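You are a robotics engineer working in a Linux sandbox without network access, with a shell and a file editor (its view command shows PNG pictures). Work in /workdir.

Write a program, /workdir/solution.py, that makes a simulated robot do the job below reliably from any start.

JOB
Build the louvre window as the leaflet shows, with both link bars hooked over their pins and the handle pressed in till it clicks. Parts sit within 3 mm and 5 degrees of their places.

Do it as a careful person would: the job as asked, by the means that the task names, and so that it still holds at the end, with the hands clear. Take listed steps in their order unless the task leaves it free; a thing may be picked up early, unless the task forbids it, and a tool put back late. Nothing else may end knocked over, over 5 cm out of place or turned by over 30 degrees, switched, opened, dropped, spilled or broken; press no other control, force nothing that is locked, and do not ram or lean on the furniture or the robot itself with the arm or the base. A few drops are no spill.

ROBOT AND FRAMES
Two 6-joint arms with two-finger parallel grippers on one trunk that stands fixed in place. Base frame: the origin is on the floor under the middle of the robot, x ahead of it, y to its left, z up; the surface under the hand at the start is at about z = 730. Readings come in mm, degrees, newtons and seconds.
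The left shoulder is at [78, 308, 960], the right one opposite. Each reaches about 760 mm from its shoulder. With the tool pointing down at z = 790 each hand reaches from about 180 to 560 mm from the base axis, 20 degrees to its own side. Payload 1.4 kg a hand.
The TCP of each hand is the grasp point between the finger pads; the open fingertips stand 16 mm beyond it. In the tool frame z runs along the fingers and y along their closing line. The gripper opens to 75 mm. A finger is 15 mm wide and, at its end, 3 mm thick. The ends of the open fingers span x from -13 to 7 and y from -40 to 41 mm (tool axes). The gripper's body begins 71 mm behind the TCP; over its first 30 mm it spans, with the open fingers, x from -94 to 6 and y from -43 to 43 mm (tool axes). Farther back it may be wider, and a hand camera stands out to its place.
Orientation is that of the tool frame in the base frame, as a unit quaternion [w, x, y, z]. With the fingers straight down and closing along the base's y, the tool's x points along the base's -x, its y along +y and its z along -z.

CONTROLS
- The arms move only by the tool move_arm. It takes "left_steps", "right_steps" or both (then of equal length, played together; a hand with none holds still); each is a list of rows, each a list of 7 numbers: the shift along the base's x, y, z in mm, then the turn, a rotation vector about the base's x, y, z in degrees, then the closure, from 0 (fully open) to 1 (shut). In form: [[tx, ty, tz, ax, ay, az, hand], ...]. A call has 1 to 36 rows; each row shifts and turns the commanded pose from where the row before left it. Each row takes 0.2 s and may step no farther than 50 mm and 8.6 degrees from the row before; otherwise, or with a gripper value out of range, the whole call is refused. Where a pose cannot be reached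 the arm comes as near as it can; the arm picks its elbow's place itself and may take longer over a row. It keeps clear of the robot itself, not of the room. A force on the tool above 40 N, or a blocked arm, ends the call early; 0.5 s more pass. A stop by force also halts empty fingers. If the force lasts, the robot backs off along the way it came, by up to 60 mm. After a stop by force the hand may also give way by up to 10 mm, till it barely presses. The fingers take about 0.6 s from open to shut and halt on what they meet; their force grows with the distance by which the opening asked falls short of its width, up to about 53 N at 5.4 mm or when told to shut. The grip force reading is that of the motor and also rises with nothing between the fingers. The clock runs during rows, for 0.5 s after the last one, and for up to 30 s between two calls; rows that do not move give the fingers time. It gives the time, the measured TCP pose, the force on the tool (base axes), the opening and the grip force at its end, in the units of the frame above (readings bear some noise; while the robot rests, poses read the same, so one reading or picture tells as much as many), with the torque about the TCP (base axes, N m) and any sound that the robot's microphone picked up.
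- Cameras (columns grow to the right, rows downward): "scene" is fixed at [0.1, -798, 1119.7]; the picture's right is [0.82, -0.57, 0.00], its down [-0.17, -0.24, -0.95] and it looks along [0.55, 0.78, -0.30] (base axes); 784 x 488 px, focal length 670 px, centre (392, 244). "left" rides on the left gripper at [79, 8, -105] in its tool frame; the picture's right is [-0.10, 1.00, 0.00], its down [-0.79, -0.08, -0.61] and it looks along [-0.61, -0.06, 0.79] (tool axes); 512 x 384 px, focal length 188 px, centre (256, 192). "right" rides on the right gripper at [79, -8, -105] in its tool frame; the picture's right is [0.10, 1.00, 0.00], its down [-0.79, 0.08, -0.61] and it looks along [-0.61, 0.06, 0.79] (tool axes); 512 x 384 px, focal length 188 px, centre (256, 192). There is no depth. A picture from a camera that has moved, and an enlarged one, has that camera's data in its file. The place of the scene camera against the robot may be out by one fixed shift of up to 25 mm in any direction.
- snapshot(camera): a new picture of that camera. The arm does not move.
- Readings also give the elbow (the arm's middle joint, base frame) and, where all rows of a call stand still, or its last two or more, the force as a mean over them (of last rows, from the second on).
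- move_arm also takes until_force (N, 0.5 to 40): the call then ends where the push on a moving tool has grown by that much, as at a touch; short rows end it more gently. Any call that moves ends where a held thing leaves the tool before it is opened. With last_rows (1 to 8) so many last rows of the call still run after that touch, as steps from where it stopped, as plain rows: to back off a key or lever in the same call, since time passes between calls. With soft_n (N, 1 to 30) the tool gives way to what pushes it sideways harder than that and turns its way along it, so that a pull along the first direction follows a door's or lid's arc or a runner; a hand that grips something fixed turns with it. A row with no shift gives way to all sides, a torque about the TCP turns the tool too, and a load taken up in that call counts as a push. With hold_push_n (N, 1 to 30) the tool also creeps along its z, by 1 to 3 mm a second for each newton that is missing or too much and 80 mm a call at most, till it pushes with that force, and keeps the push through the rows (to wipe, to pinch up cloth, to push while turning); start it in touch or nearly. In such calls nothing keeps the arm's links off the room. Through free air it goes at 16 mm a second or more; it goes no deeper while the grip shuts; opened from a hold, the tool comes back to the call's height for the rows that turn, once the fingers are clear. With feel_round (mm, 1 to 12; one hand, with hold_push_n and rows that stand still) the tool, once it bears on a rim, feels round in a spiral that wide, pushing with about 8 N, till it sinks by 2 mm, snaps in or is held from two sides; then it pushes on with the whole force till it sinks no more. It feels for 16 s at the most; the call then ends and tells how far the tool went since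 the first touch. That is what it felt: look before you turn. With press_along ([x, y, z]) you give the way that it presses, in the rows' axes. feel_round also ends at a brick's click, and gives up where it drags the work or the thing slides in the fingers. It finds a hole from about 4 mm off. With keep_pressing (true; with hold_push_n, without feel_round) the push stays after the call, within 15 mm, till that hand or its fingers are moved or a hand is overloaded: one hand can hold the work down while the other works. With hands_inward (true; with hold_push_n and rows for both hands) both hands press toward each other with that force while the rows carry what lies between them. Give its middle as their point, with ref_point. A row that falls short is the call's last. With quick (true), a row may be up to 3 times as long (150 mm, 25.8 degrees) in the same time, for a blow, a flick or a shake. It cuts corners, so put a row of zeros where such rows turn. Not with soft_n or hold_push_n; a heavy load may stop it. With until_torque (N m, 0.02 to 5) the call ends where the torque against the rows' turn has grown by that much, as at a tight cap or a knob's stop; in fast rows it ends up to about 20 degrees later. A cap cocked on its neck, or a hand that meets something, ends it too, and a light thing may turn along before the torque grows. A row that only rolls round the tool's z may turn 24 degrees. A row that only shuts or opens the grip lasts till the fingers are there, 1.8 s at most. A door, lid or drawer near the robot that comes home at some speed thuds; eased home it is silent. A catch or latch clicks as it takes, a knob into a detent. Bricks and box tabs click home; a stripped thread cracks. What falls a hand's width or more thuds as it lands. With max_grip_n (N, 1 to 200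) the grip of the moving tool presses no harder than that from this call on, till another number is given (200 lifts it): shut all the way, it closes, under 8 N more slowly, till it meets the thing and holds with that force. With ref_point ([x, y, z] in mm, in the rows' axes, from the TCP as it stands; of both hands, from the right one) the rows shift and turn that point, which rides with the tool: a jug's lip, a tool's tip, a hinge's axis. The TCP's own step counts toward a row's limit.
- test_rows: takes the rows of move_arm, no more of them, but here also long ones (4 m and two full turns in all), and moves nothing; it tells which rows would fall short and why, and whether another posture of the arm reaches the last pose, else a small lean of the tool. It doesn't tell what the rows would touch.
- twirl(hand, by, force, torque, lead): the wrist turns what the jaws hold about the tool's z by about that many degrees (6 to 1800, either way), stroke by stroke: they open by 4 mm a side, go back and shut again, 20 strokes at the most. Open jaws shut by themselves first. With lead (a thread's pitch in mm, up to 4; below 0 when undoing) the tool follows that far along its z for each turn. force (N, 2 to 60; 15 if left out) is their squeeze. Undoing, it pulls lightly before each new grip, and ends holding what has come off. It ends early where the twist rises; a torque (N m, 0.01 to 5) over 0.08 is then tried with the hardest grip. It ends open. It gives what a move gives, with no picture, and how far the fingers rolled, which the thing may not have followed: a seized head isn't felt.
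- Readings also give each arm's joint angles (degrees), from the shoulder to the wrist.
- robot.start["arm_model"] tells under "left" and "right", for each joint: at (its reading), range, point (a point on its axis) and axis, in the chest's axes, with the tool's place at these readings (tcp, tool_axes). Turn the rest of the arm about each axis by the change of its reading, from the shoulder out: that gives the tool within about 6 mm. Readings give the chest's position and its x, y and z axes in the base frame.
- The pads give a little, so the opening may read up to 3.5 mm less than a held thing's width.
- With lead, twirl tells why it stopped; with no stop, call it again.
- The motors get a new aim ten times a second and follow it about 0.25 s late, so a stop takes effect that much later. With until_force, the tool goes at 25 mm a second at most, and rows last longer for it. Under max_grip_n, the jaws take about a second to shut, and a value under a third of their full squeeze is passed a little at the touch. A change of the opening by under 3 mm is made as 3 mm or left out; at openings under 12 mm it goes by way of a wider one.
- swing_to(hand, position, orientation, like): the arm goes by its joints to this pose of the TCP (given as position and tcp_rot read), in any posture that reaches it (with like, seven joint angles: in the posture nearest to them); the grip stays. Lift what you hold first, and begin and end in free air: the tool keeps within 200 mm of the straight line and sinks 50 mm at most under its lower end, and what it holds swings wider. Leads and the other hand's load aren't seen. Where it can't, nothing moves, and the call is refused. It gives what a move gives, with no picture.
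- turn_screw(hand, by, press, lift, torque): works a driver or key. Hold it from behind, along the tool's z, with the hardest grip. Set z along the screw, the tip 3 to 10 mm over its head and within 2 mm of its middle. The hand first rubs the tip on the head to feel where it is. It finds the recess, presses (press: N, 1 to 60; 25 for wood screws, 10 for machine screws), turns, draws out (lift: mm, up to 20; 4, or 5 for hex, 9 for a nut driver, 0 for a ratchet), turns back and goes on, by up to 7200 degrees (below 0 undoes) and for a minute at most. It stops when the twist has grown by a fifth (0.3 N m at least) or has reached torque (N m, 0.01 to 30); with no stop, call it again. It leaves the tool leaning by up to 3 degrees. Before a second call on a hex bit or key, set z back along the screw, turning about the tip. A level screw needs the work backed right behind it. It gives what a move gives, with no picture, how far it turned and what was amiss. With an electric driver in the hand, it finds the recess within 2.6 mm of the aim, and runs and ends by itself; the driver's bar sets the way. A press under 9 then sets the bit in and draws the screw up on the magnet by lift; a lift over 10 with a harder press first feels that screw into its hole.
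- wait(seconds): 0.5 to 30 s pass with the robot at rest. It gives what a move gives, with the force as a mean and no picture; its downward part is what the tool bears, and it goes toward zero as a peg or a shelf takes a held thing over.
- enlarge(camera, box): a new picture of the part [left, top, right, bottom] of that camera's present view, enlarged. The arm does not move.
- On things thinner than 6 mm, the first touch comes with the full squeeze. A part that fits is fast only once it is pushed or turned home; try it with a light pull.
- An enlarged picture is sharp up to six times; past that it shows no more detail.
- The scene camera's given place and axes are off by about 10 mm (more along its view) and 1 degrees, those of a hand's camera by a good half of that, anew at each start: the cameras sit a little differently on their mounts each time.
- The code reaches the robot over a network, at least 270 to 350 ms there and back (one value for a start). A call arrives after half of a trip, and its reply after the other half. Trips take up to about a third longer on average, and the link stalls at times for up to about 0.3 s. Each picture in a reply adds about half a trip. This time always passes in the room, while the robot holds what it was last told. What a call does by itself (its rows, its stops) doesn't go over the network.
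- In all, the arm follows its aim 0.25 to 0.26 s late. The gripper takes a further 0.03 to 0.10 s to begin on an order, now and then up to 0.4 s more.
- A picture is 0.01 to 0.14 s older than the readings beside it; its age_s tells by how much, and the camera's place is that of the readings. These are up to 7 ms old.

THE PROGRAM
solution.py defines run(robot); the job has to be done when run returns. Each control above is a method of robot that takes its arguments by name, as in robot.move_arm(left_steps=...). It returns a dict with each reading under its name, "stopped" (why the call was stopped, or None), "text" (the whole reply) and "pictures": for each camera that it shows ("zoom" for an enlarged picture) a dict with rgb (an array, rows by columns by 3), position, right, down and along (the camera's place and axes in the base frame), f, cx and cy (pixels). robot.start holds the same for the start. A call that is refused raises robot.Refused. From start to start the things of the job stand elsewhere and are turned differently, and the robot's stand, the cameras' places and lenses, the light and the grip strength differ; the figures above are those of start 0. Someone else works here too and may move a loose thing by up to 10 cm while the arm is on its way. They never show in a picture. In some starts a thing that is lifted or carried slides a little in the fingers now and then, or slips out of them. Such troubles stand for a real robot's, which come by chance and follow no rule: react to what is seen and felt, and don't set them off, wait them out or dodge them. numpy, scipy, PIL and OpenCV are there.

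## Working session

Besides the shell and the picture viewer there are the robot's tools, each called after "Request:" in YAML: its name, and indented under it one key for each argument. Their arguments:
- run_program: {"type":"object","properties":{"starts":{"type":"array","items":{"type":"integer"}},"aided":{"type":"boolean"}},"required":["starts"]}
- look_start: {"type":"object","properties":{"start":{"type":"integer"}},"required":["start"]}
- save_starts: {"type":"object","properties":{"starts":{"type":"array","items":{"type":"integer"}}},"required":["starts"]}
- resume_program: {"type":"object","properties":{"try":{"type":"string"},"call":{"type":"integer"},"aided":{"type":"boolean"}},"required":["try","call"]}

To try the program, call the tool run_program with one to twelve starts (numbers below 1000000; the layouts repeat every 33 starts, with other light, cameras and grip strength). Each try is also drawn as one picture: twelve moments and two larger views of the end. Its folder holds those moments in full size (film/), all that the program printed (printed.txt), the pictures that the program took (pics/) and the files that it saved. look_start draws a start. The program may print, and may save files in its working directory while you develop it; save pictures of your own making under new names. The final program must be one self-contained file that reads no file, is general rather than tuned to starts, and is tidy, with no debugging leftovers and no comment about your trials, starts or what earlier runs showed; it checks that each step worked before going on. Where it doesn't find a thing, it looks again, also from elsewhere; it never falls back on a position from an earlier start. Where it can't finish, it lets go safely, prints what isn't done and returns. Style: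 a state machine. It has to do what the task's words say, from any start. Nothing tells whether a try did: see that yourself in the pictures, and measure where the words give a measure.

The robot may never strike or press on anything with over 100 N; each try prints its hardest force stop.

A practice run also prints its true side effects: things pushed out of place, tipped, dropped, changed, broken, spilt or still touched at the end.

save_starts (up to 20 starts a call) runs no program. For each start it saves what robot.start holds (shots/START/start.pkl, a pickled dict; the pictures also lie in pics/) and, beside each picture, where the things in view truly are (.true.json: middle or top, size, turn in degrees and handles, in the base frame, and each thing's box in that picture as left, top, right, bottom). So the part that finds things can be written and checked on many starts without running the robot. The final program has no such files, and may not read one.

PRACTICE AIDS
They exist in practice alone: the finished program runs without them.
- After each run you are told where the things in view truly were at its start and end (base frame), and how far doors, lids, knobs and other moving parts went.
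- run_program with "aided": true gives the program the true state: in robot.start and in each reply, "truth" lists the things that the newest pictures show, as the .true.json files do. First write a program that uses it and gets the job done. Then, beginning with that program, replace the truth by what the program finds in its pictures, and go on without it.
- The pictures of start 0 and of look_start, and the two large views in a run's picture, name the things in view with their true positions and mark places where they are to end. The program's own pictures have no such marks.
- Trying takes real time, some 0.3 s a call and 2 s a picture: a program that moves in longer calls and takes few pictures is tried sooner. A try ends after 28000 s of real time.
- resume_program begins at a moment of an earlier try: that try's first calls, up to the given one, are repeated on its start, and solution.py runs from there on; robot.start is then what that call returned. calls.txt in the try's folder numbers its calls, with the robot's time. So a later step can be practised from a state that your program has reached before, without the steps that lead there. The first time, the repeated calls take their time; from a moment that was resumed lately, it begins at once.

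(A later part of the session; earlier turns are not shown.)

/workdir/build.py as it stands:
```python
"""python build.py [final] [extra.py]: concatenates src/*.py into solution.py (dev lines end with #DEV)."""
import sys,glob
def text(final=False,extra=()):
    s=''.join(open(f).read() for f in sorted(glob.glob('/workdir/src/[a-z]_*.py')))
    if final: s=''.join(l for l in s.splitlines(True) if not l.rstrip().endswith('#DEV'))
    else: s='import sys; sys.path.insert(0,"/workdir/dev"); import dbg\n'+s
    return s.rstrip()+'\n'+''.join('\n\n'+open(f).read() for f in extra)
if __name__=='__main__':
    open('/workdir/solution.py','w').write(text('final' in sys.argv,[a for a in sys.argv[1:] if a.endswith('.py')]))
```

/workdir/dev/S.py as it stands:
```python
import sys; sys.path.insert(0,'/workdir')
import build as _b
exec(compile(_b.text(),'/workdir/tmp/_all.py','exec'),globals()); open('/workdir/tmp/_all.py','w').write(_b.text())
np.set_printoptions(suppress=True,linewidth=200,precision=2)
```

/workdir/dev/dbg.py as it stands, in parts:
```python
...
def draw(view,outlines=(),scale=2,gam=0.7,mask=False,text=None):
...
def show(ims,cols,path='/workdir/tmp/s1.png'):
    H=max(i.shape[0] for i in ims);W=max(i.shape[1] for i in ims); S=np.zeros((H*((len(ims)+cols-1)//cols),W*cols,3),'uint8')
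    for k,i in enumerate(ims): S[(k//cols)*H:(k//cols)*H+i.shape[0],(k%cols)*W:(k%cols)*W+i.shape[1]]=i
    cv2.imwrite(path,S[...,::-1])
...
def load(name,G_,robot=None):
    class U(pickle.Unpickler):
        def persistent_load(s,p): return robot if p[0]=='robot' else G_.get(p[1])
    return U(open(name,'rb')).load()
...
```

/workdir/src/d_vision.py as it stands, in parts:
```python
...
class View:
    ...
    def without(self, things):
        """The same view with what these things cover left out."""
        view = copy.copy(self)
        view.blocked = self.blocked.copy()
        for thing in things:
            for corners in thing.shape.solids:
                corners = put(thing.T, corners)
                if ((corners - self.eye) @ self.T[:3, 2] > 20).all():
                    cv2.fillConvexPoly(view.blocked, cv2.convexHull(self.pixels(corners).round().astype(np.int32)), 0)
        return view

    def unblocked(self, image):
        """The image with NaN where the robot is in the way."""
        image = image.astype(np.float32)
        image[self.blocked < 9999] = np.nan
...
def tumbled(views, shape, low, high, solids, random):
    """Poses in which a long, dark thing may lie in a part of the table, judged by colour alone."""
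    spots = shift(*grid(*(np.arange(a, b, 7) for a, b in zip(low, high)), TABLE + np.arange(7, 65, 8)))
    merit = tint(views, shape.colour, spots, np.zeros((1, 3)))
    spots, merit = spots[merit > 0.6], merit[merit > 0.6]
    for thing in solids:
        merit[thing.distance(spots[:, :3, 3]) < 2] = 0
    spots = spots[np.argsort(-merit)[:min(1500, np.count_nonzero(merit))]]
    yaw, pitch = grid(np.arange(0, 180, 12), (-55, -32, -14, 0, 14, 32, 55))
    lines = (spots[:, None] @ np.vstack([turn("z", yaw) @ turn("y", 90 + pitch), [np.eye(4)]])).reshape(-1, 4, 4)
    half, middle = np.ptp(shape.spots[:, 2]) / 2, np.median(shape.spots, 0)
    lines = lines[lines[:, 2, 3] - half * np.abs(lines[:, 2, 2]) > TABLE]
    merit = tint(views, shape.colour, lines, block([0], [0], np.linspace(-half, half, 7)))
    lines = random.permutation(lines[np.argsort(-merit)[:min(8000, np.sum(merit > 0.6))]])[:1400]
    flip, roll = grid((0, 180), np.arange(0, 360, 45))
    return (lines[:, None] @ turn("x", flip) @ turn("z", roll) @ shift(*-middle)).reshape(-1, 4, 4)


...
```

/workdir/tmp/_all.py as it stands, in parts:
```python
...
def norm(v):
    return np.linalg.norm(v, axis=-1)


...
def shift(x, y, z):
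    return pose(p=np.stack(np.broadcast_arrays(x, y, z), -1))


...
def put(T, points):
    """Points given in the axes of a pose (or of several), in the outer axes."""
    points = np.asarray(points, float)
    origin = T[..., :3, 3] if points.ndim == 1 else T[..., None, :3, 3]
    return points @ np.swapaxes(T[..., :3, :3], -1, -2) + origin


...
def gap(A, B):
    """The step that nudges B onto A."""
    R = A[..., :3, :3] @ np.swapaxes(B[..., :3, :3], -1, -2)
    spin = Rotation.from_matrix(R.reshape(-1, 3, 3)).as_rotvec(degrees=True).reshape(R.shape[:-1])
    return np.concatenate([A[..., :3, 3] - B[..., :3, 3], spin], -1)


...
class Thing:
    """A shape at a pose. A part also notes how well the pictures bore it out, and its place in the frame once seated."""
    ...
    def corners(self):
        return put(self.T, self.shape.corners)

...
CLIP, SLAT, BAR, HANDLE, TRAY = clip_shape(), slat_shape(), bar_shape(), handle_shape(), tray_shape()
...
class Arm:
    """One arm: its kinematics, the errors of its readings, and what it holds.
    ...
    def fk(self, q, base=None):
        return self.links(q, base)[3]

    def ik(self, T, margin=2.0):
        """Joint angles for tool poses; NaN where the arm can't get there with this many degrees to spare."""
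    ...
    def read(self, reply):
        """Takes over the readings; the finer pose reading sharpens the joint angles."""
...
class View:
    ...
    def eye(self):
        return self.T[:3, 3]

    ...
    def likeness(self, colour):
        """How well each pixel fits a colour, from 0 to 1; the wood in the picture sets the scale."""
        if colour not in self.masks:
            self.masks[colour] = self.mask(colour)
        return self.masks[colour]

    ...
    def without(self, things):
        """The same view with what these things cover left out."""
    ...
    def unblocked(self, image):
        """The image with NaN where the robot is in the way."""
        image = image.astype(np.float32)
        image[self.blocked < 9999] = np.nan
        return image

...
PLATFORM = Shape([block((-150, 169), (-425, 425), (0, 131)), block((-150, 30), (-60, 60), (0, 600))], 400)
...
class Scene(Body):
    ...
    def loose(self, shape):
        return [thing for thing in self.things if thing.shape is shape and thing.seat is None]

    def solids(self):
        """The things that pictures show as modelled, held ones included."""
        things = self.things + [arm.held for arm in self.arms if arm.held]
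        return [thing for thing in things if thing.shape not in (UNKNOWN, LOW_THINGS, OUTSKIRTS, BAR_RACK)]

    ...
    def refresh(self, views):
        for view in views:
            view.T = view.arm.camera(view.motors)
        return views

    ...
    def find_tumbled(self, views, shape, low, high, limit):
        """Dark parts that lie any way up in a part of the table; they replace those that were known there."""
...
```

```bash
cd /workdir; cat > tmp/chk.py <<'E'
import sys; sys.path.insert(0,'dev')
from S import *; import S as SS
for f in sys.argv[1:]:
    S,views,truth=dbg.load(f+'/data.pkl',vars(SS))
    print('==',f)
    T={}
    for t in truth: T.setdefault(t['name'],[]).append(t)
    names={id(v):k for k,v in vars(SS).items() if isinstance(v,Shape)}
    key={'CLIP':'clip','SLAT':'slat','BAR':'bar','HANDLE':'handle','TRAY':'tray','FRAME':'frame','LEAFLET':'leaflet'}
    if not hasattr(S,'first'): continue
    for sh,Tm,m in S.first:
        n=names[id(sh)]
        if n not in key: continue
        th=Thing(sh,Tm); c=(th.corners.min(0)+th.corners.max(0))/2 if n!='CLIP' else th.centre
        cand=[t for t in truth if key[n] in t['name']]
        if not cand: print(n,c,'no truth'); continue
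        t=min(cand,key=lambda t:norm(np.array(t['centre'])-c))
        print('%-7s'%n,c.round(0),'err',(c-t['centre']).round(1),'yaw %.0f'%gap(Tm,np.eye(4))[5],t.get('yaw'),'%.2f'%m, Tm[2,:3].round(2) if n=='CLIP' else '')
    print('truth clips',len({tuple(np.round(t['centre'],-1)) for t in truth if 'clip' in t['name']}))
E
python tmp/chk.py runs/018_start4{0,2,3,4}
```

```text
== runs/018_start40
FRAME   [394.  45. 761.] err [ 0.7 -1.1  0. ] yaw -98 -98.0 0.00 
LEAFLET [718.  69. 863.] err [ 8.6 -2.9 -0. ] yaw -6 -96.0 0.00 
LEAFLET [ 744. -671.  863.] err [  35.4 -743.3   -0. ] yaw 0 -96.0 0.00 
SLAT    [461. 350. 787.] err [-0.8  0.1  0.9] yaw 0 0.0 1.00 
SLAT    [462. 240. 786.] err [-0.4  0.1 -0.4] yaw 0 0.0 1.00 
SLAT    [462. 295. 786.] err [-0.4  0.3 -0.1] yaw 0 0.0 1.00 
TRAY [ 465.9  -210.66  741.  ] no truth
HANDLE  [ 555. -210.  776.] err [ 0.6 -2.8 -0.4] yaw -1 90.0 1.00 
BAR     [ 462. -300.  748.] err [ 0.3 -3.2  0.5] yaw -0 -90.0 1.00 
BAR     [ 462. -341.  748.] err [-0.3 -3.7  0.1] yaw -0 -90.0 1.00 
CLIP    [189. -38. 740.] err [-94.2 118.8   2.4] yaw -114 -109.0 0.45 [ 0.12  0.98 -0.15]
truth clips 6
== runs/018_start42
FRAME   [373.  48. 761.] err [0.8 0.5 0. ] yaw -86 -86.0 0.00 
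LEAFLET [673.  10. 863.] err [9.9 0.2 0. ] yaw -3 -93.0 0.00 
LEAFLET [ 699. -675.  863.] err [  36.  -684.8    0. ] yaw 1 -93.0 0.00 
SLAT    [413. 352. 784.] err [ 0.7  1.7 -1.6] yaw 0 0.0 1.00 
SLAT    [412. 242. 785.] err [ 0.4  1.8 -1.5] yaw 0 0.0 1.00 
SLAT    [413. 297. 785.] err [ 0.7  1.6 -1.1] yaw 0 0.0 1.00 
TRAY [ 415.42 -209.18  741.  ] no truth
HANDLE  [ 504. -208.  775.] err [ 0.3 -1.  -1.1] yaw -0 90.0 1.00 
BAR     [ 411. -297.  749.] err [-0.8 -0.4  0.6] yaw 0 -90.0 1.00 
BAR     [ 412. -337.  748.] err [ 0.3 -0.1 -0.3] yaw -0 -90.0 1.00 
CLIP    [ 527. -438.  738.] err [ 0.1 -0.6  0.4] yaw 124 166.0 0.85 [0.12 0.99 0.  ]
CLIP    [ 611. -256.  738.] err [-0.5 -0.4 -0.1] yaw -61 -87.0 0.81 [0.15 0.99 0.  ]
CLIP    [ 473. -183.  744.] err [ 0.2 -0.5 -0.4] yaw 125 170.0 0.80 [ 0.12  0.99 -0.  ]
CLIP    [ 352. -217.  744.] err [ 0.2 -0.  -0.4] yaw 6 1.0 0.78 [0.13 0.99 0.01]
CLIP    [ 512. -244.  780.] err [ 0.6 -0.2 -0.5] yaw -7 -9.0 0.70 [ 0. -0.  1.]
CLIP    [ 276. -183.  742.] err [-1.4 -0.6  4.3] yaw 15 15.0 0.66 [0.1  0.99 0.14]
truth clips 6
== runs/018_start43
FRAME   [361.  -4. 761.] err [0.9 0.2 0. ] yaw -7 -8.0 0.00 
LEAFLET [682.  15. 863.] err [10.9  2.  -0. ] yaw 2 -88.0 0.00 
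LEAFLET [ 698. -724.  863.] err [  27.3 -736.7    0. ] yaw 0 -88.0 0.00 
SLAT    [412. 303. 786.] err [-0.1  2.6 -0.4] yaw 0 0.0 1.00 
SLAT    [412. 192. 785.] err [ 0.4  2.  -1. ] yaw 0 0.0 1.00 
SLAT    [413. 247. 784.] err [ 0.8  2.4 -2.4] yaw 0 0.0 1.00 
TRAY [ 415.57 -257.73  741.  ] no truth
HANDLE  [ 505. -257.  775.] err [ 1.1  0.2 -0.9] yaw 0 90.0 1.00 
BAR     [ 388. -347.  747.] err [-23.7   0.2  -0.5] yaw -0 -90.0 1.00 
BAR     [ 372. -388.  748.] err [-40.4  -0.7  -0.4] yaw 0 -90.0 1.00 
CLIP    [ 270. -411.  737.] err [ 1.4 -0.1 -1.3] yaw 6 2.0 0.76 [ 0.09  1.   -0.  ]
CLIP    [ 260. -280.  737.] err [ 0.9 -0.4 -1.2] yaw 55 66.0 0.75 [ 0.09  1.   -0.01]
CLIP    [ 480. -453.  736.] err [ 3.1  0.  -2.3] yaw 73 89.0 0.73 [0.11 0.99 0.  ]
CLIP    [ 624. -355.  735.] err [ 4.4  0.7 -2.9] yaw 14 11.0 0.69 [ 0.11  0.99 -0.  ]
CLIP    [ 558. -268.  735.] err [ 2.7  1.1 -2.6] yaw 12 10.0 0.63 [0.11 0.99 0.01]
CLIP    [ 455. -188.  780.] err [-1.5  0.6  2. ] yaw 104 92.0 0.52 [-0.42  0.04  0.91]
truth clips 6
== runs/018_start44
FRAME   [431.  85. 761.] err [ 1.4 -0.6  0. ] yaw -82 -82.0 0.00 
LEAFLET [731.  71. 863.] err [ 6.  -2.6  0. ] yaw -4 -93.0 0.00 
LEAFLET [722.  80. 863.] err [-3.   6.2 -0. ] yaw -7 -93.0 0.00 
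SLAT    [466. 290. 786.] err [ 3.5 -0.4  0.1] yaw -0 0.0 1.00 
SLAT    [466. 400. 786.] err [ 3.6 -0.  -0.1] yaw -0 0.0 1.00 
SLAT    [465. 344. 786.] err [ 3.  -0.6  0.3] yaw -0 0.0 1.00 
TRAY [ 465.48 -160.33  740.98] no truth
HANDLE  [ 554. -160.  776.] err [ 0.1 -2.6 -0.4] yaw -0 90.0 1.00 
BAR     [ 463. -249.  748.] err [ 0.9 -2.  -0.2] yaw -0 -90.0 1.00 
BAR     [ 461. -289.  748.] err [-0.6 -2.3 -0.3] yaw -0 -90.0 1.00 
CLIP    [ 285. -242.  738.] err [ 0.3 -1.8 -0.3] yaw 98 124.0 0.81 [ 0.12  0.99 -0.  ]
CLIP    [ 295. -140.  738.] err [ 1.1 -2.1 -0.5] yaw 84 105.0 0.77 [ 0.1   0.99 -0.01]
CLIP    [ 290. -338.  738.] err [-0.1 -0.7  0.3] yaw 4 -2.0 0.76 [ 0.12  0.99 -0.01]
CLIP    [ 599. -191.  741.] err [ 0.5 -3.  -0.8] yaw 76 97.0 0.76 [ 0.1   0.99 -0.09]
CLIP    [ 472. -328.  738.] err [-0.2 -2.9 -0.1] yaw 70 84.0 0.74 [0.13 0.99 0.  ]
CLIP    [ 540. -233.  749.] err [ -5.7 -11.    8.1] yaw -105 80.0 0.41 [ 0.76 -0.65 -0.04]
truth clips 6
```

```bash
cd /workdir; python tmp/chk.py runs/018_start4{5,6,7}; grep -v "   move" runs/018_start40/out.txt | cut -c1-220 | tail -32; cat > tmp/sv.py <<'E'
import sys; sys.path.insert(0,'dev')
from S import *; import S as SS
f=sys.argv[1]; cols=int(sys.argv[2]); sc=float(sys.argv[3])
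S,views,truth=dbg.load(f+'/data.pkl',vars(SS))
ims=[dbg.draw(views[int(k)],scale=sc,text=k+views[int(k)].arm.side) for k in sys.argv[4:]]
dbg.show(ims,cols)
E
python tmp/sv.py runs/018_start41 3 1 0 2 4 6 7 8
```

```text
== runs/018_start45
FRAME   [417.  84. 761.] err [2.4 0.3 0. ] yaw -91 -91.0 0.00 
LEAFLET [716.  39. 863.] err [10.1 -0.3 -0. ] yaw 2 -88.0 0.00 
LEAFLET [ 747. -629.  863.] err [  41.4 -668.3   -0. ] yaw -0 -88.0 0.00 
SLAT    [464. 347. 786.] err [ 2.1  1.8 -0.4] yaw 0 0.0 1.00 
SLAT    [464. 402. 786.] err [ 1.5  2.3 -0.2] yaw 0 0.0 1.00 
SLAT    [463. 292. 785.] err [ 1.1  1.8 -1.4] yaw 0 0.0 1.00 
TRAY [ 466.61 -159.55  741.  ] no truth
HANDLE  [ 556. -159.  773.] err [ 1.7 -2.4 -2.6] yaw -0 90.0 1.00 
BAR     [ 440. -248.  748.] err [-22.5  -1.   -0.3] yaw -0 -90.0 1.00 
BAR     [ 462. -289.  748.] err [-0.4 -2.4 -0.3] yaw -0 -90.0 1.00 
CLIP    [ 279. -229.  735.] err [ 2.  -1.  -2.6] yaw 85 106.0 0.70 [ 0.11  0.99 -0.01]
CLIP    [ 318. -136.  737.] err [ 2.8 -1.2 -3.2] yaw 109 143.0 0.67 [0.02 1.   0.05]
CLIP    [418. -78. 768.] err [ 2.9 -1.3 -2.1] yaw -2 -3.0 0.67 [-0.07 -0.6   0.79]
CLIP    [ 507. -382.  737.] err [ 2.3 -2.4 -0.8] yaw 35 41.0 0.66 [0.07 1.   0.01]
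CLIP    [ 680. -248.  736.] err [ 4.8 -2.8 -2.3] yaw 96 125.0 0.62 [ 0.1   0.99 -0.03]
truth clips 6
== runs/018_start46
FRAME   [314. -49. 761.] err [-1.2  1.   0. ] yaw -90 -90.0 0.00 
LEAFLET [629.  35. 863.] err [ 5.4  0.7 -0. ] yaw -1 -90.0 0.00 
LEAFLET [ 644. -779.  863.] err [2.9 0.6 0. ] yaw -0 -90.0 0.00 
SLAT    [364. 251. 784.] err [ 2.1  1.  -2.2] yaw -0 0.0 1.00 
SLAT    [364. 196. 784.] err [ 2.   0.7 -1.5] yaw -0 0.0 1.00 
SLAT    [363. 141. 785.] err [ 0.8  0.9 -0.9] yaw -1 0.0 1.00 
TRAY [ 363.56 -306.    741.01] no truth
HANDLE  [ 453. -306.  776.] err [-0.8  1.2 -0.5] yaw -0 90.0 1.00 
BAR     [ 361. -400.  747.] err [-1.5 -2.  -0.6] yaw 0 -90.0 1.00 
BAR     [ 360. -436.  748.] err [-2.3  1.1  0.2] yaw -0 -90.0 1.00 
CLIP    [ 400. -371.  745.] err [-0.7  0.6 -0.3] yaw 50 94.0 0.78 [-0.49  0.87 -0.01]
CLIP    [ 520. -420.  737.] err [-1.7  1.  -0.7] yaw 34 37.0 0.78 [ 0.12  0.99 -0.01]
CLIP    [ 598. -309.  738.] err [-1.2  0.6 -0.4] yaw -105 -148.0 0.78 [0.12 0.99 0.  ]
CLIP    [ 465. -535.  738.] err [-1.8  1.8 -0.5] yaw -105 -134.0 0.69 [ 0.14 -0.99 -0.  ]
truth clips 6
== runs/018_start47
FRAME   [434.  39. 761.] err [0.8 0.6 0. ] yaw -91 -91.0 0.00 
LEAFLET [729.  36. 863.] err [12.1 -0.5 -0. ] yaw 0 -90.0 0.00 
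LEAFLET [ 745. -682.  863.] err [  27.7 -718.    -0. ] yaw -2 -90.0 0.00 
SLAT    [463. 240. 785.] err [ 0.8  0.5 -1.2] yaw 0 0.0 1.00 
SLAT    [463. 351. 785.] err [ 0.8  0.5 -1.2] yaw 0 0.0 1.00 
SLAT    [463. 296. 785.] err [ 0.9  0.5 -0.7] yaw 0 0.0 1.00 
TRAY [ 467.59 -208.75  741.02] no truth
HANDLE  [ 556. -208.  776.] err [ 1.7 -0.5 -0. ] yaw 0 90.0 1.00 
BAR     [ 463. -298.  748.] err [ 1.1 -0.8  0.5] yaw 0 -90.0 1.00 
BAR     [ 464. -338.  748.] err [ 1.9 -0.9  0.3] yaw 0 -90.0 1.00 
CLIP    [ 279. -197.  737.] err [ 2.5 -1.  -1. ] yaw -96 -136.0 0.78 [ 0.11  0.99 -0.02]
CLIP    [ 332. -191.  739.] err [ 2.2 -2.   0.2] yaw 23 24.0 0.68 [0.09 0.99 0.06]
CLIP    [ 543. -269.  741.] err [ 1.5 -1.   0.4] yaw 79 90.0 0.56 [0.25 0.97 0.  ]
CLIP    [ 581. -434.  737.] err [ 4.9 -1.3 -0.6] yaw -114 -161.0 0.56 [ 0.07  1.   -0.01]
CLIP    [ 460. -367.  737.] err [ 1.  12.7 -1. ] yaw 67 -85.0 0.44 [ 0.14 -0.99 -0.02]
truth clips 6
[  56] sight left 5 0.78 2440 [ 0.2  1.2 -1.3  0.  -0.3 -0.1]
[  67] match [892]
[  68] sight right 6 0.78 2310 [ 0.3  1.  -1.   0.3  0.4  0.1]
[  70] match [874]
[  71] sight left 7 0.73 2111 [-0.6 -2.  -2.3  0.7  0.1 -0. ]
[  75] fingers left (np.float64(0.8874137020979678), np.float64(76.29868008136687)) [-0.6  0.2  3.1 -0.1 -0.3  0.1]
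[  77] fingers right (np.float64(0.8962825647756604), np.float64(75.55732893920691)) [ 0.4 -0.2 -0.3  0.1 -0.1 -0. ]
[  82] sight right 10 0.71 1595 [ 1.3  2.3 -0.3  0.1  0.4  0.3]
[  86] sight left 12 0.88 1784 [-1.1 -3.   2.6  0.2 -0.3 -0.1]
[  99] sight right 15 0.73 1909 [-0.   1.2 -0.7  0.2 -0.3  0.2]
[ 104] sight left 17 0.71 1783 [ 0.9 -0.2 -2.3 -0.4 -0.3  0.1]
[ 114] sight right 20 0.68 1480 [ 0.4 -0.9  0.8  0.1 -0.3  0.2]
[ 120] sight left 22 0.70 1896 [ 0.1  1.   0.2 -0.4 -0.2  0. ]
[ 143] standing pale [(array([620.7,  79.9, 730. ,  -0. ,  -0. ,  -6.4]), 0.92), (array([ 646.9, -672.1,  730. ,    0. ,    0. ,    0.5]), 0.88)]
[ 162] standing green [(array([460.9, 350.5, 736.9,   0.5,   0.4,   0.2]), 0.75), (array([462. , 240.6, 735.6,   0.5,  -0.5,   0.3]), 0.75), (array([460.4, 295.7, 735.9,   0.5,   1.4,   0.2]), 0.72)]
[ 174] standing orange [(array([ 462.2, -211.3,  730. ,   -0. ,    0. ,   -0.2]), 0.55)]
[ 176] sight right 11 0.74 927 [-1.9 -1.1 -0.5  0.  -0.3 -0.1]
[ 178] sight right 14 0.72 996 [-2.  -2.1  0.4  0.4 -0.4  0. ]
[ 180] sight right 16 0.76 874 [-1.4  1.7 -5.7  0.2 -0.7 -0.2]
[ 182] sight right 19 0.73 732 [-2.1  1.4 -1.6 -0.1 -0.5 -0.1]
[ 184] sight right 21 0.73 883 [ 1.1  0.5 -0.2  0.  -0.1  0. ]
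[ 185] sight right 24 0.75 912 [ 1.   2.9 -2.7  0.  -0.2 -0.2]
[ 186] sight right 25 0.84 734 [-1.5 -0.6 -0.8 -0.1 -0.2 -0.4]
[ 187] sight right 26 0.76 218 [-0.7 -0.4  1.9  0.1 -0.1  0.1]
[ 190] handle [ 0.   0.4  0.1 -0.7  0.2 -0.5] 0.657280354276975
[ 202] standing gleaming [(array([ 462.3, -300.1,  736.5,    0.2,    0.1,   -0. ]), 0.41), (array([ 461.7, -341.4,  736.1,   -3.2,   -0.2,   -0.1]), 0.41)]
[ 230] tumbled [ 193.1 -245.6  781.4] 0.57 0.31 185 [ 0.1 -0.6  0.8]
[ 230] tumbled [188.8 -38.2 740.4] 0.65 0.45 376 [ 0.1  1.  -0.2]
[ 230] tumbled [ 195.2 -174.2  796.7] 0.46 0.22 282 [ 0.1 -1.  -0.1]
[ 230] [ 0.4 13.4  5.4  1.6  2.6  1.9 16.8  4.3  2.   0.4  1.4  9.2  1.3  2.6  1.1  5.4  3.   4.9  1.6  3.9 15.9  4.8  0.7  8.9  5. ] [-0.1  0.4  0.2 -1.6  0.5  5.7  0.5  0.1 -6.4  0.5 -1.9 -0.1 -1.  -2.3 -5.7 10.6 -0.4 
[ 279] tumbled [ 430.  -421.7  738.7] 0.88 0.82 974 [ 0.1  1.  -0. ]
[ 279] tumbled [ 423.2 -381.8  737.9] 0.92 0.70 938 [ 0.1  1.  -0. ]
```

View /workdir/tmp/s1.png

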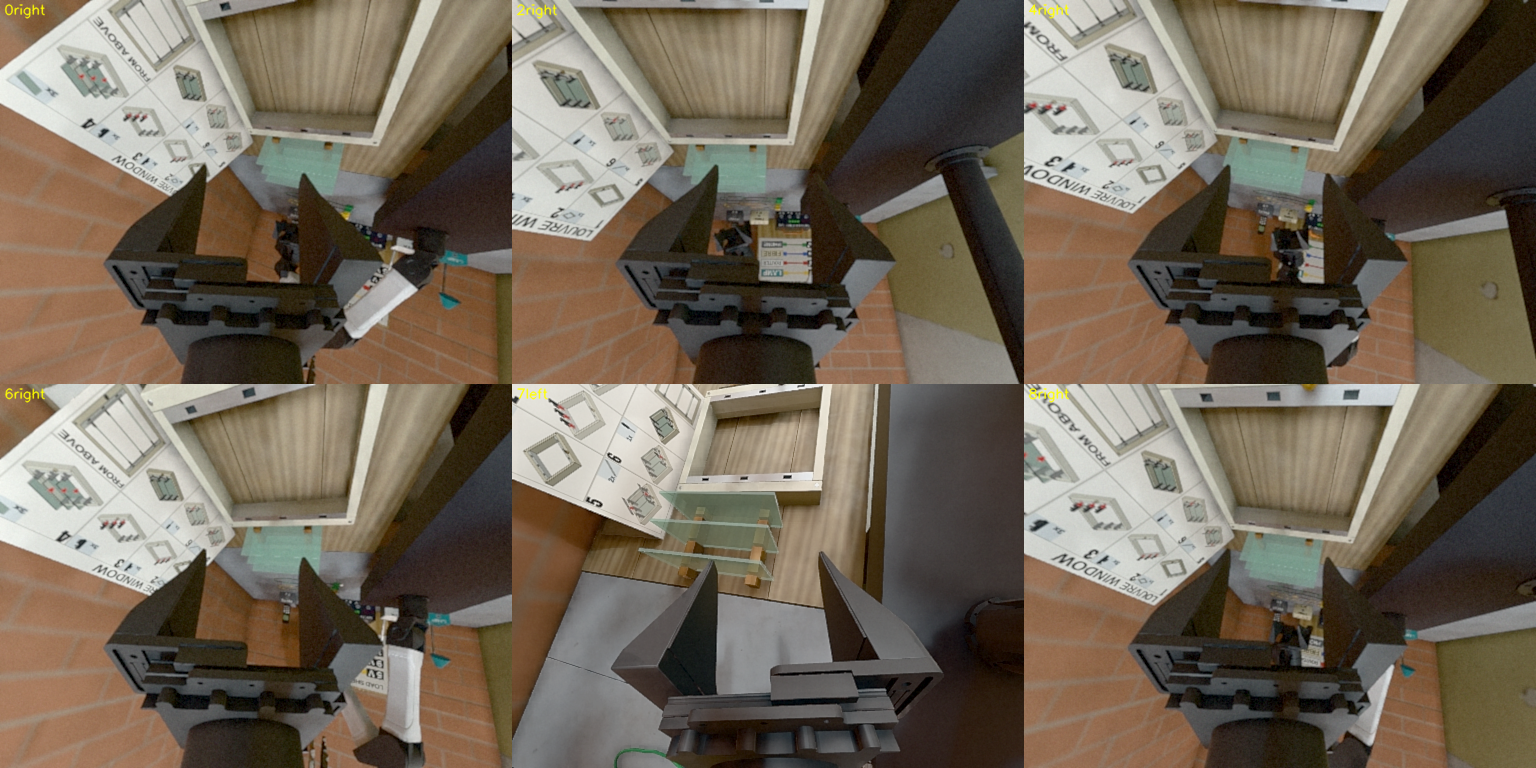

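```bash
cd /workdir; cat > tmp/sv2.py <<'E'
import sys; sys.path.insert(0,'dev')
from S import *; import S as SS
f=sys.argv[1]; cols=int(sys.argv[2]); sc=float(sys.argv[3])
S,views,truth=dbg.load(f+'/data.pkl',vars(SS))
ims=[]
for k in sys.argv[4:]:
    v=views[int(k)]; print(k,v.rgb.shape,v.f)
    s=sc*512/v.rgb.shape[1]
    ims.append(dbg.draw(v,scale=s,text=k+v.arm.side))
    m=v.without([t for t in S.solids() if t.shape.colour in ('pale',) or t.shape is PLATFORM]); l=np.nan_to_num(m.unblocked(m.likeness('dark')),nan=.4)
    ims.append(cv2.resize(np.dstack([l*255]*3).astype('uint8'),None,fx=s,fy=s))
dbg.show(ims,cols)
E
python tmp/sv2.py runs/018_start40 4 0.75 11 14 16 19 21 24
```

```text
11 (384, 512, 3) 307.2
14 (384, 512, 3) 238.8
16 (384, 512, 3) 245.5
19 (384, 512, 3) 416.7
21 (384, 512, 3) 247.4
24 (384, 512, 3) 515.6
```

View /workdir/tmp/s1.png

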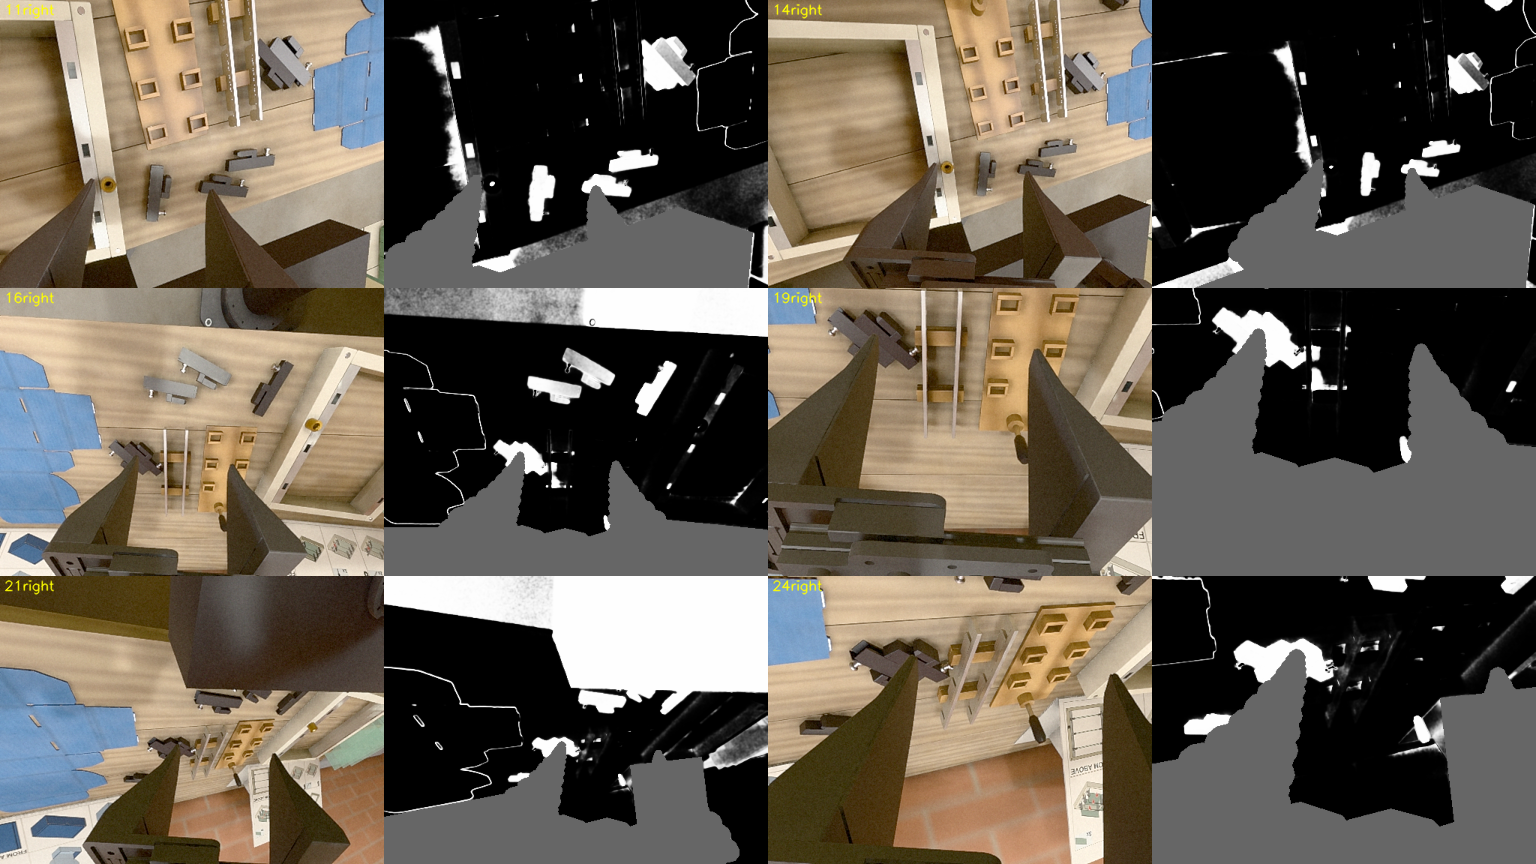

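```bash
cd /workdir; python - <<'E'
import re
p='src/d_vision.py'; s=open(p).read()
s=s.replace('''            for corners in thing.shape.solids:
                corners = put(thing.T, corners)
                if ((corners - self.eye) @ self.T[:3, 2] > 20).all():
                    cv2.fillConvexPoly(view.blocked, cv2.convexHull(self.pixels(corners).round().astype(np.int32)), 0)
''','''            for corners in thing.shape.solids:
                corners = put(thing.T, corners)
                depth = (corners - self.eye) @ self.T[:3, 2] - 20
                cuts = [a + (b - a) * u / (u - v) for a, u in zip(corners[depth > 0], depth[depth > 0])
                        for b, v in zip(corners[depth <= 0], depth[depth <= 0])]
                if depth.max() > 0:
                    pixels = self.pixels(np.vstack([corners[depth > 0], *cuts])).round().astype(np.int32)
                    cv2.fillConvexPoly(view.blocked, cv2.convexHull(pixels), 0)
''')
s=s.replace('''    spots = spots[np.argsort(-merit)[:min(1500, np.count_nonzero(merit))]]
''','''    spots = spots[np.argsort(-merit)[:np.count_nonzero(merit)]]
    cells = np.unique(spots[:, :2, 3] // 42, axis=0, return_inverse=True)[1].ravel()
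    rank = np.cumsum(np.eye(cells.max(initial=0) + 1, dtype=int)[cells], 0)[np.arange(len(cells)), cells]
    spots = spots[rank <= 70][:1800]
''')
open(p,'w').write(s)
E
cat > tmp/mk2.py <<'E'
import sys,time; sys.path.insert(0,'dev')
from S import *; import S as SS
for f in sys.argv[1:]:
    S,views,truth=dbg.load(f+'/data.pkl',vars(SS))
    V=[v for v in views[:S.n1] if v.arm.side=='right' and v.f>1.05*views[0].f and v not in S.wide_views][1:]
    S.things=[t for t in S.things if t.shape is not CLIP]
    t0=time.time(); dbg.log=lambda *a:None
    S.find_tumbled(S.refresh(V), CLIP, np.array([180, -580]), np.array([800, 20]), 6)
    C=np.array([t['centre'] for t in truth if 'clip' in t['name']])
    print(f,len(V),'%.0fs'%(time.time()-t0),[('%.2f'%t.merit,'%.1f'%norm(C-t.centre).min()) for t in S.loose(CLIP)])
E
python tmp/mk2.py runs/018_start4{0,2,3,4} & python tmp/mk2.py runs/018_start4{5,6,7}; wait; ls runs runs/010*; sed -n 1,60p probe3.py | cut -c1-200
```

```text
runs/018_start45 8 21s [('0.71', '3.4'), ('0.67', '4.0'), ('0.65', '4.2'), ('0.61', '5.6'), ('0.60', '3.1'), ('0.58', '3.4')]
runs/018_start46 8 21s [('0.79', '2.2'), ('0.78', '1.1'), ('0.77', '1.7'), ('0.70', '2.1')]
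runs/018_start47 8 22s [('0.77', '2.6'), ('0.68', '2.0'), ('0.68', '2.5'), ('0.66', '1.9'), ('0.57', '5.4')]
runs/018_start40 7 19s [('0.82', '3.1'), ('0.80', '3.6'), ('0.78', '3.0'), ('0.75', '3.5'), ('0.70', '3.2'), ('0.50', '152.0')]
runs/018_start42 7 16s [('0.85', '0.7'), ('0.82', '0.6'), ('0.81', '0.8'), ('0.78', '0.4'), ('0.71', '0.6'), ('0.61', '2.1')]
runs/018_start43 8 18s [('0.76', '2.0'), ('0.76', '1.6'), ('0.74', '3.5'), ('0.69', '5.0'), ('0.69', '4.4'), ('0.53', '2.7')]
runs/018_start44 8 17s [('0.81', '2.0'), ('0.81', '3.5'), ('0.79', '3.2'), ('0.77', '0.9'), ('0.76', '2.9'), ('0.76', '2.5')]
runs:
002_start1
004_start9
005_start0
006_start9
007_start17
007_start19
007_start22
007_start9
008_start0
008_start7
009_start19
010_start19
011_start19
012_start19
013_start19
014_start22
014_start32
014_start4
014_start7
015_start36
015_start37
015_start38
015_start39
016_start36
016_start37
017_start37
018_start40
018_start41
018_start42
018_start43
018_start44
018_start45
018_start46
018_start47

runs/010_start19:
calls.txt
dyn.pkl
film
film.png
log_right.pkl
out.txt
pics
printed.txt
solution.py
def run(robot):
    import pickle
    dbg.G=globals(); dbg.begin(robot); S=Body(robot); rng=np.random.default_rng(int(robot.start['left_position'][0]*10)); out=[]
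    def test(arm,q):
        path=np.linspace(arm.motors,q,37); T=arm.fk(path,arm.drawn_base)
        rows=[[*map(float,s),0.] for s in gap(T[1:],T[:-1])]
        try: r=robot.test_rows(**{arm.side+'_steps':rows})['text']
        except robot.Refused as e: r='REFUSED '+str(e)
        out.append((arm.side,path,S.other(arm).motors,r)); print(arm.side,q,r[:300].replace('\n',' | '))
    test(S.left,np.array([-13.4,-50.3,141.5,52.6,68.9,-6.1]))
    n=0
    while n<260:
        arm=S.arms[n%2]; q=rng.uniform([-50,-80,30,-86,4,-116],[115,80,173,86,176,116])
        T=arm.fk(q,arm.drawn_base); B=arm.balls(np.linspace(arm.motors,q,12),75)
        if not(745<T[2,3]<1150 and T[0,3]>90 and T[2,2]<.5) or (B[...,2]-B[...,3]).min()<735: continue
        if norm(T[:2,3]-[60,-300*arm.sign])>330 and T[0,3]>230 and rng.random()<.85: continue
        if between(B,S.balls(S.other(arm))).min()<30: continue
        test(arm,q); n+=1
    pickle.dump(out,open('tests.pkl','wb'))
```

```bash
cd /workdir; tail -42 runs/010_start19/solution.py | cut -c1-230; grep -n "press\|deep\|F " runs/010_start19/out.txt | tail -22 | cut -c1-230
```

```text
import sys; sys.path.insert(0,'/workdir/dev')
from base import *
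def run(robot):
    sys.stdout=open('out.txt','w'); log=[]
    A=Looker(robot,'right')
    def jrow(qs,tag,g=1.0,**kw):
        rows=[]
        for q in qs:
            p,R,_=fk('right',q); rows+=A.rows(p,R,g,step=49,turn=8.5)
        A.r=robot.move_arm(right_steps=rows,**kw); rec(qs[-1],tag)
    def rec(q,tag):
        log.append((tag,np.array(q),{k:v for k,v in A.r.items() if k!='truth'})); pickle.dump(log,open('dyn.pkl','wb'))
    fr=[t for t in robot.start['truth'] if t['name']=='louvre frame'][0]['centre']
    p=np.array([fr[0],fr[1]-20,880.]); R=Rz(60)@DOWN
    A.jgo(p,R); q0=ik('right',p,R); rec(q0,'swing')
    for d in (2,2.2,2.4,2.6,2.3,2.0,1.7,1.4,1.1,.8,.5,.2,0,-.2,-.4): jrow([q0+d],'step')
    for k in range(3): A.r=robot.wait(seconds=2); rec(q0-.4,'wait')
    for d in (0,.3,.6,.9,1.2,1.5): jrow([q0+d]*3,'step3')
    A.g=1
    A.go([p[0],p[1],770],R); A.snap('free')
    for z in (755,745,735,725,715,705,695,705,725,745,765):
        A.go([p[0],p[1],z],R,step=5,hold=3); rec(ik('right',A.p,A.R),'press')
        if z in (745,715,695): A.snap('press%d'%z)
    A.go([p[0],p[1],720],R,step=5,until_force=6); rec(ik('right',A.p,A.R),'until'); print(A.r['text'])
    A.r=robot.wait(seconds=1); rec(ik('right',A.p,A.R),'wait')
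    A.go(A.p+[0,0,30],R,step=10,hold=2); rec(ik('right',A.p,A.R),'up30')
    for d in ([0,0,-60],):
        A.go(A.p+d,R,step=5,until_force=12); rec(ik('right',A.p,A.R),'until')
    A.r=robot.move_arm(right_steps=[[0,0,0,0,0,0,1]]*8,hold_push_n=20); rec(ik('right',A.p,A.R),'push20'); print(A.r['text'])
    A.r=robot.wait(seconds=1); rec(ik('right',A.p,A.R),'wait')
    A.go(A.p+[0,0,60],R,step=10,hold=2); rec(ik('right',A.p,A.R),'up60')
2:right go [343.  27. 770.] err [ -4.6 -96.8  43.3] [  2.7  -1.  -23.7] F [-1.6, 0.1, 0.8] w 0.0 None [] rt 3.3 t 36.3
3:right go [343.  27. 755.] err [ -3.7 -97.4  44.4] [  2.7  -1.  -23.7] F [-0.2, 1.2, 0.8] w 0.0 None [] rt 3.3 t 38.8
4:right go [343.  27. 745.] err [ -3.3 -97.9  46.8] [  2.7  -1.  -23.7] F [-0.4, -0.6, 3.0] w 0.0 None [] rt 3.2 t 40.6
5:right go [343.  27. 735.] err [ -3.4 -98.   56.1] [  2.7  -0.8 -23.7] F [-1.8, -1.6, 9.1] w 0.0 None [] rt 4.4 t 42.9
6:right go [343.  27. 725.] err [ -3.3 -98.   65.6] [  2.8  -0.8 -23.7] F [-1.8, -2.1, 15.6] w 0.0 None [] rt 3.1 t 44.7
7:right go [343.  27. 715.] err [ -3.2 -98.   75. ] [  2.8  -0.8 -23.9] F [-3.0, -1.4, 19.3] w 0.0 None [] rt 4.3 t 46.5
8:right go [343.  27. 705.] err [ -3.  -98.2  84.4] [  2.9  -0.2 -24. ] F [-3.4, -2.3, 25.1] w 0.0 None [] rt 3.3 t 48.8
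9:right go [343.  27. 695.] err [ -3.2 -97.8  93.8] [  2.8  -0.1 -24. ] F [-3.0, -3.8, 29.8] w 0.0 None [] rt 2.9 t 50.6
10:right go [343.  27. 705.] err [ -3.2 -98.1  84.6] [  2.7   0.1 -24. ] F [-0.5, -1.5, 24.1] w 0.0 None [] rt 4.1 t 52.8
11:right go [343.  27. 725.] err [ -3.6 -97.6  65.6] [  2.8   0.  -23.9] F [1.9, 0.1, 14.5] w 0.0 None [] rt 4.8 t 55.0
12:right go [343.  27. 745.] err [ -3.1 -98.1  46.8] [  3.   -0.1 -23.8] F [1.2, 2.0, 4.1] w 0.0 None [] rt 4.2 t 57.2
13:right go [343.  27. 765.] err [  -8.3 -102.    32.3] [  1.9   0.8 -23.9] F [-0.3, 0.3, -1.6] w 0.0 None [] rt 4.0 t 59.9
14:right go [343.  27. 720.] err [ -3.6 -98.3  72.3] [  3.2  -0.2 -24. ] F [0.7, 0.2, 1.2] w 0.0 stopped in row 6 (right hand): the force on the tool changed by as much as was asked; the commanded pose now lies on the row's line, 
36:right go [343.  27. 750.] err [ -4.7 -99.6  65.4] [  2.7   0.2 -24. ] F [1.3, 0.1, -1.3] w 0.0 None [] rt 2.4 t 65.6
37:right go [343.  27. 690.] err [ -3.3 -98.3 101.9] [  3.3  -0.2 -24. ] F [-0.8, 0.8, 0.2] w 0.0 stopped in row 12 (right hand): the force on the tool changed by as much as was asked; the commanded pose now lies on the row's line
60:right go [343.  27. 750.] err [ -5.4 -99.1  60.4] [  2.8   0.3 -23.9] F [0.4, 1.1, -1.8] w 0.0 None [] rt 4.9 t 75.5
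```

```bash
cd /workdir; cat > tmp/kk.py <<'E'
import sys,pickle; sys.path.insert(0,'dev')
from S import *
log=pickle.load(open('runs/010_start19/dyn.pkl','rb')); st=pickle.load(open('shots/19/start.pkl','rb'))
a=Arm('right',st); P=[l for l in log if l[0]=='press']
def tau(r):
    a.read(r); T=a.fk(a.motors); J=gap(a.fk(a.motors+.01*np.eye(6)),T).T/.01
    J=np.vstack([J[:3]/1000*180/np.pi,J[3:]]); return J.T@np.r_[r['right_contact_force'],r['right_ft_torque']],a.motors.copy(),T
t0,m0,T0=tau(P[2][2])
for k in (3,4,5,6):
    t,m,T=tau(P[k][2]); dq=a.ik(shift(0,0,-10.*(k-2))@shift(0,0,-10)@T0)-a.ik(shift(0,0,-10)@T0)-(m-m0)
    print(k,'dq',dq,'dtau',t-t0,'K',(-(t-t0)/np.radians(dq)).round(0),'dm',m-m0)
print(m0)
E
python tmp/kk.py
```

```text
3 dq [ 0.04  1.18  0.49 -1.67  0.1   0.08] dtau [-0.13 -2.16 -1.04  0.29  0.04 -0.02] K [185. 105. 121.  10. -22.  14.] dm [-0.04  0.08  0.01 -0.09 -0.1  -0.08]
4 dq [ 0.06  2.41  0.91 -3.34  0.1   0.06] dtau [ 0.33 -3.29 -1.46  0.59 -0.19  0.05] K [-336.   78.   92.   10.  108.  -50.] dm [-0.06  0.16  0.   -0.14 -0.1  -0.06]
5 dq [ 0.32  3.4   1.66 -5.41  0.6   0.16] dtau [ 0.17 -5.12 -2.15  1.02 -0.18  0.04] K [-30.  86.  74.  11.  17. -16.] dm [-0.32  0.53 -0.42  0.25 -0.6  -0.16]
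6 dq [ 0.28  4.64  2.01 -7.08  0.63  0.14] dtau [-0.31 -6.52 -2.63  1.44  0.01 -0.04] K [64. 81. 75. 12. -0. 16.] dm [-0.28  0.69 -0.52  0.27 -0.63 -0.14]
[38.52 37.72 98.61 41.01 88.9   2.37]
```

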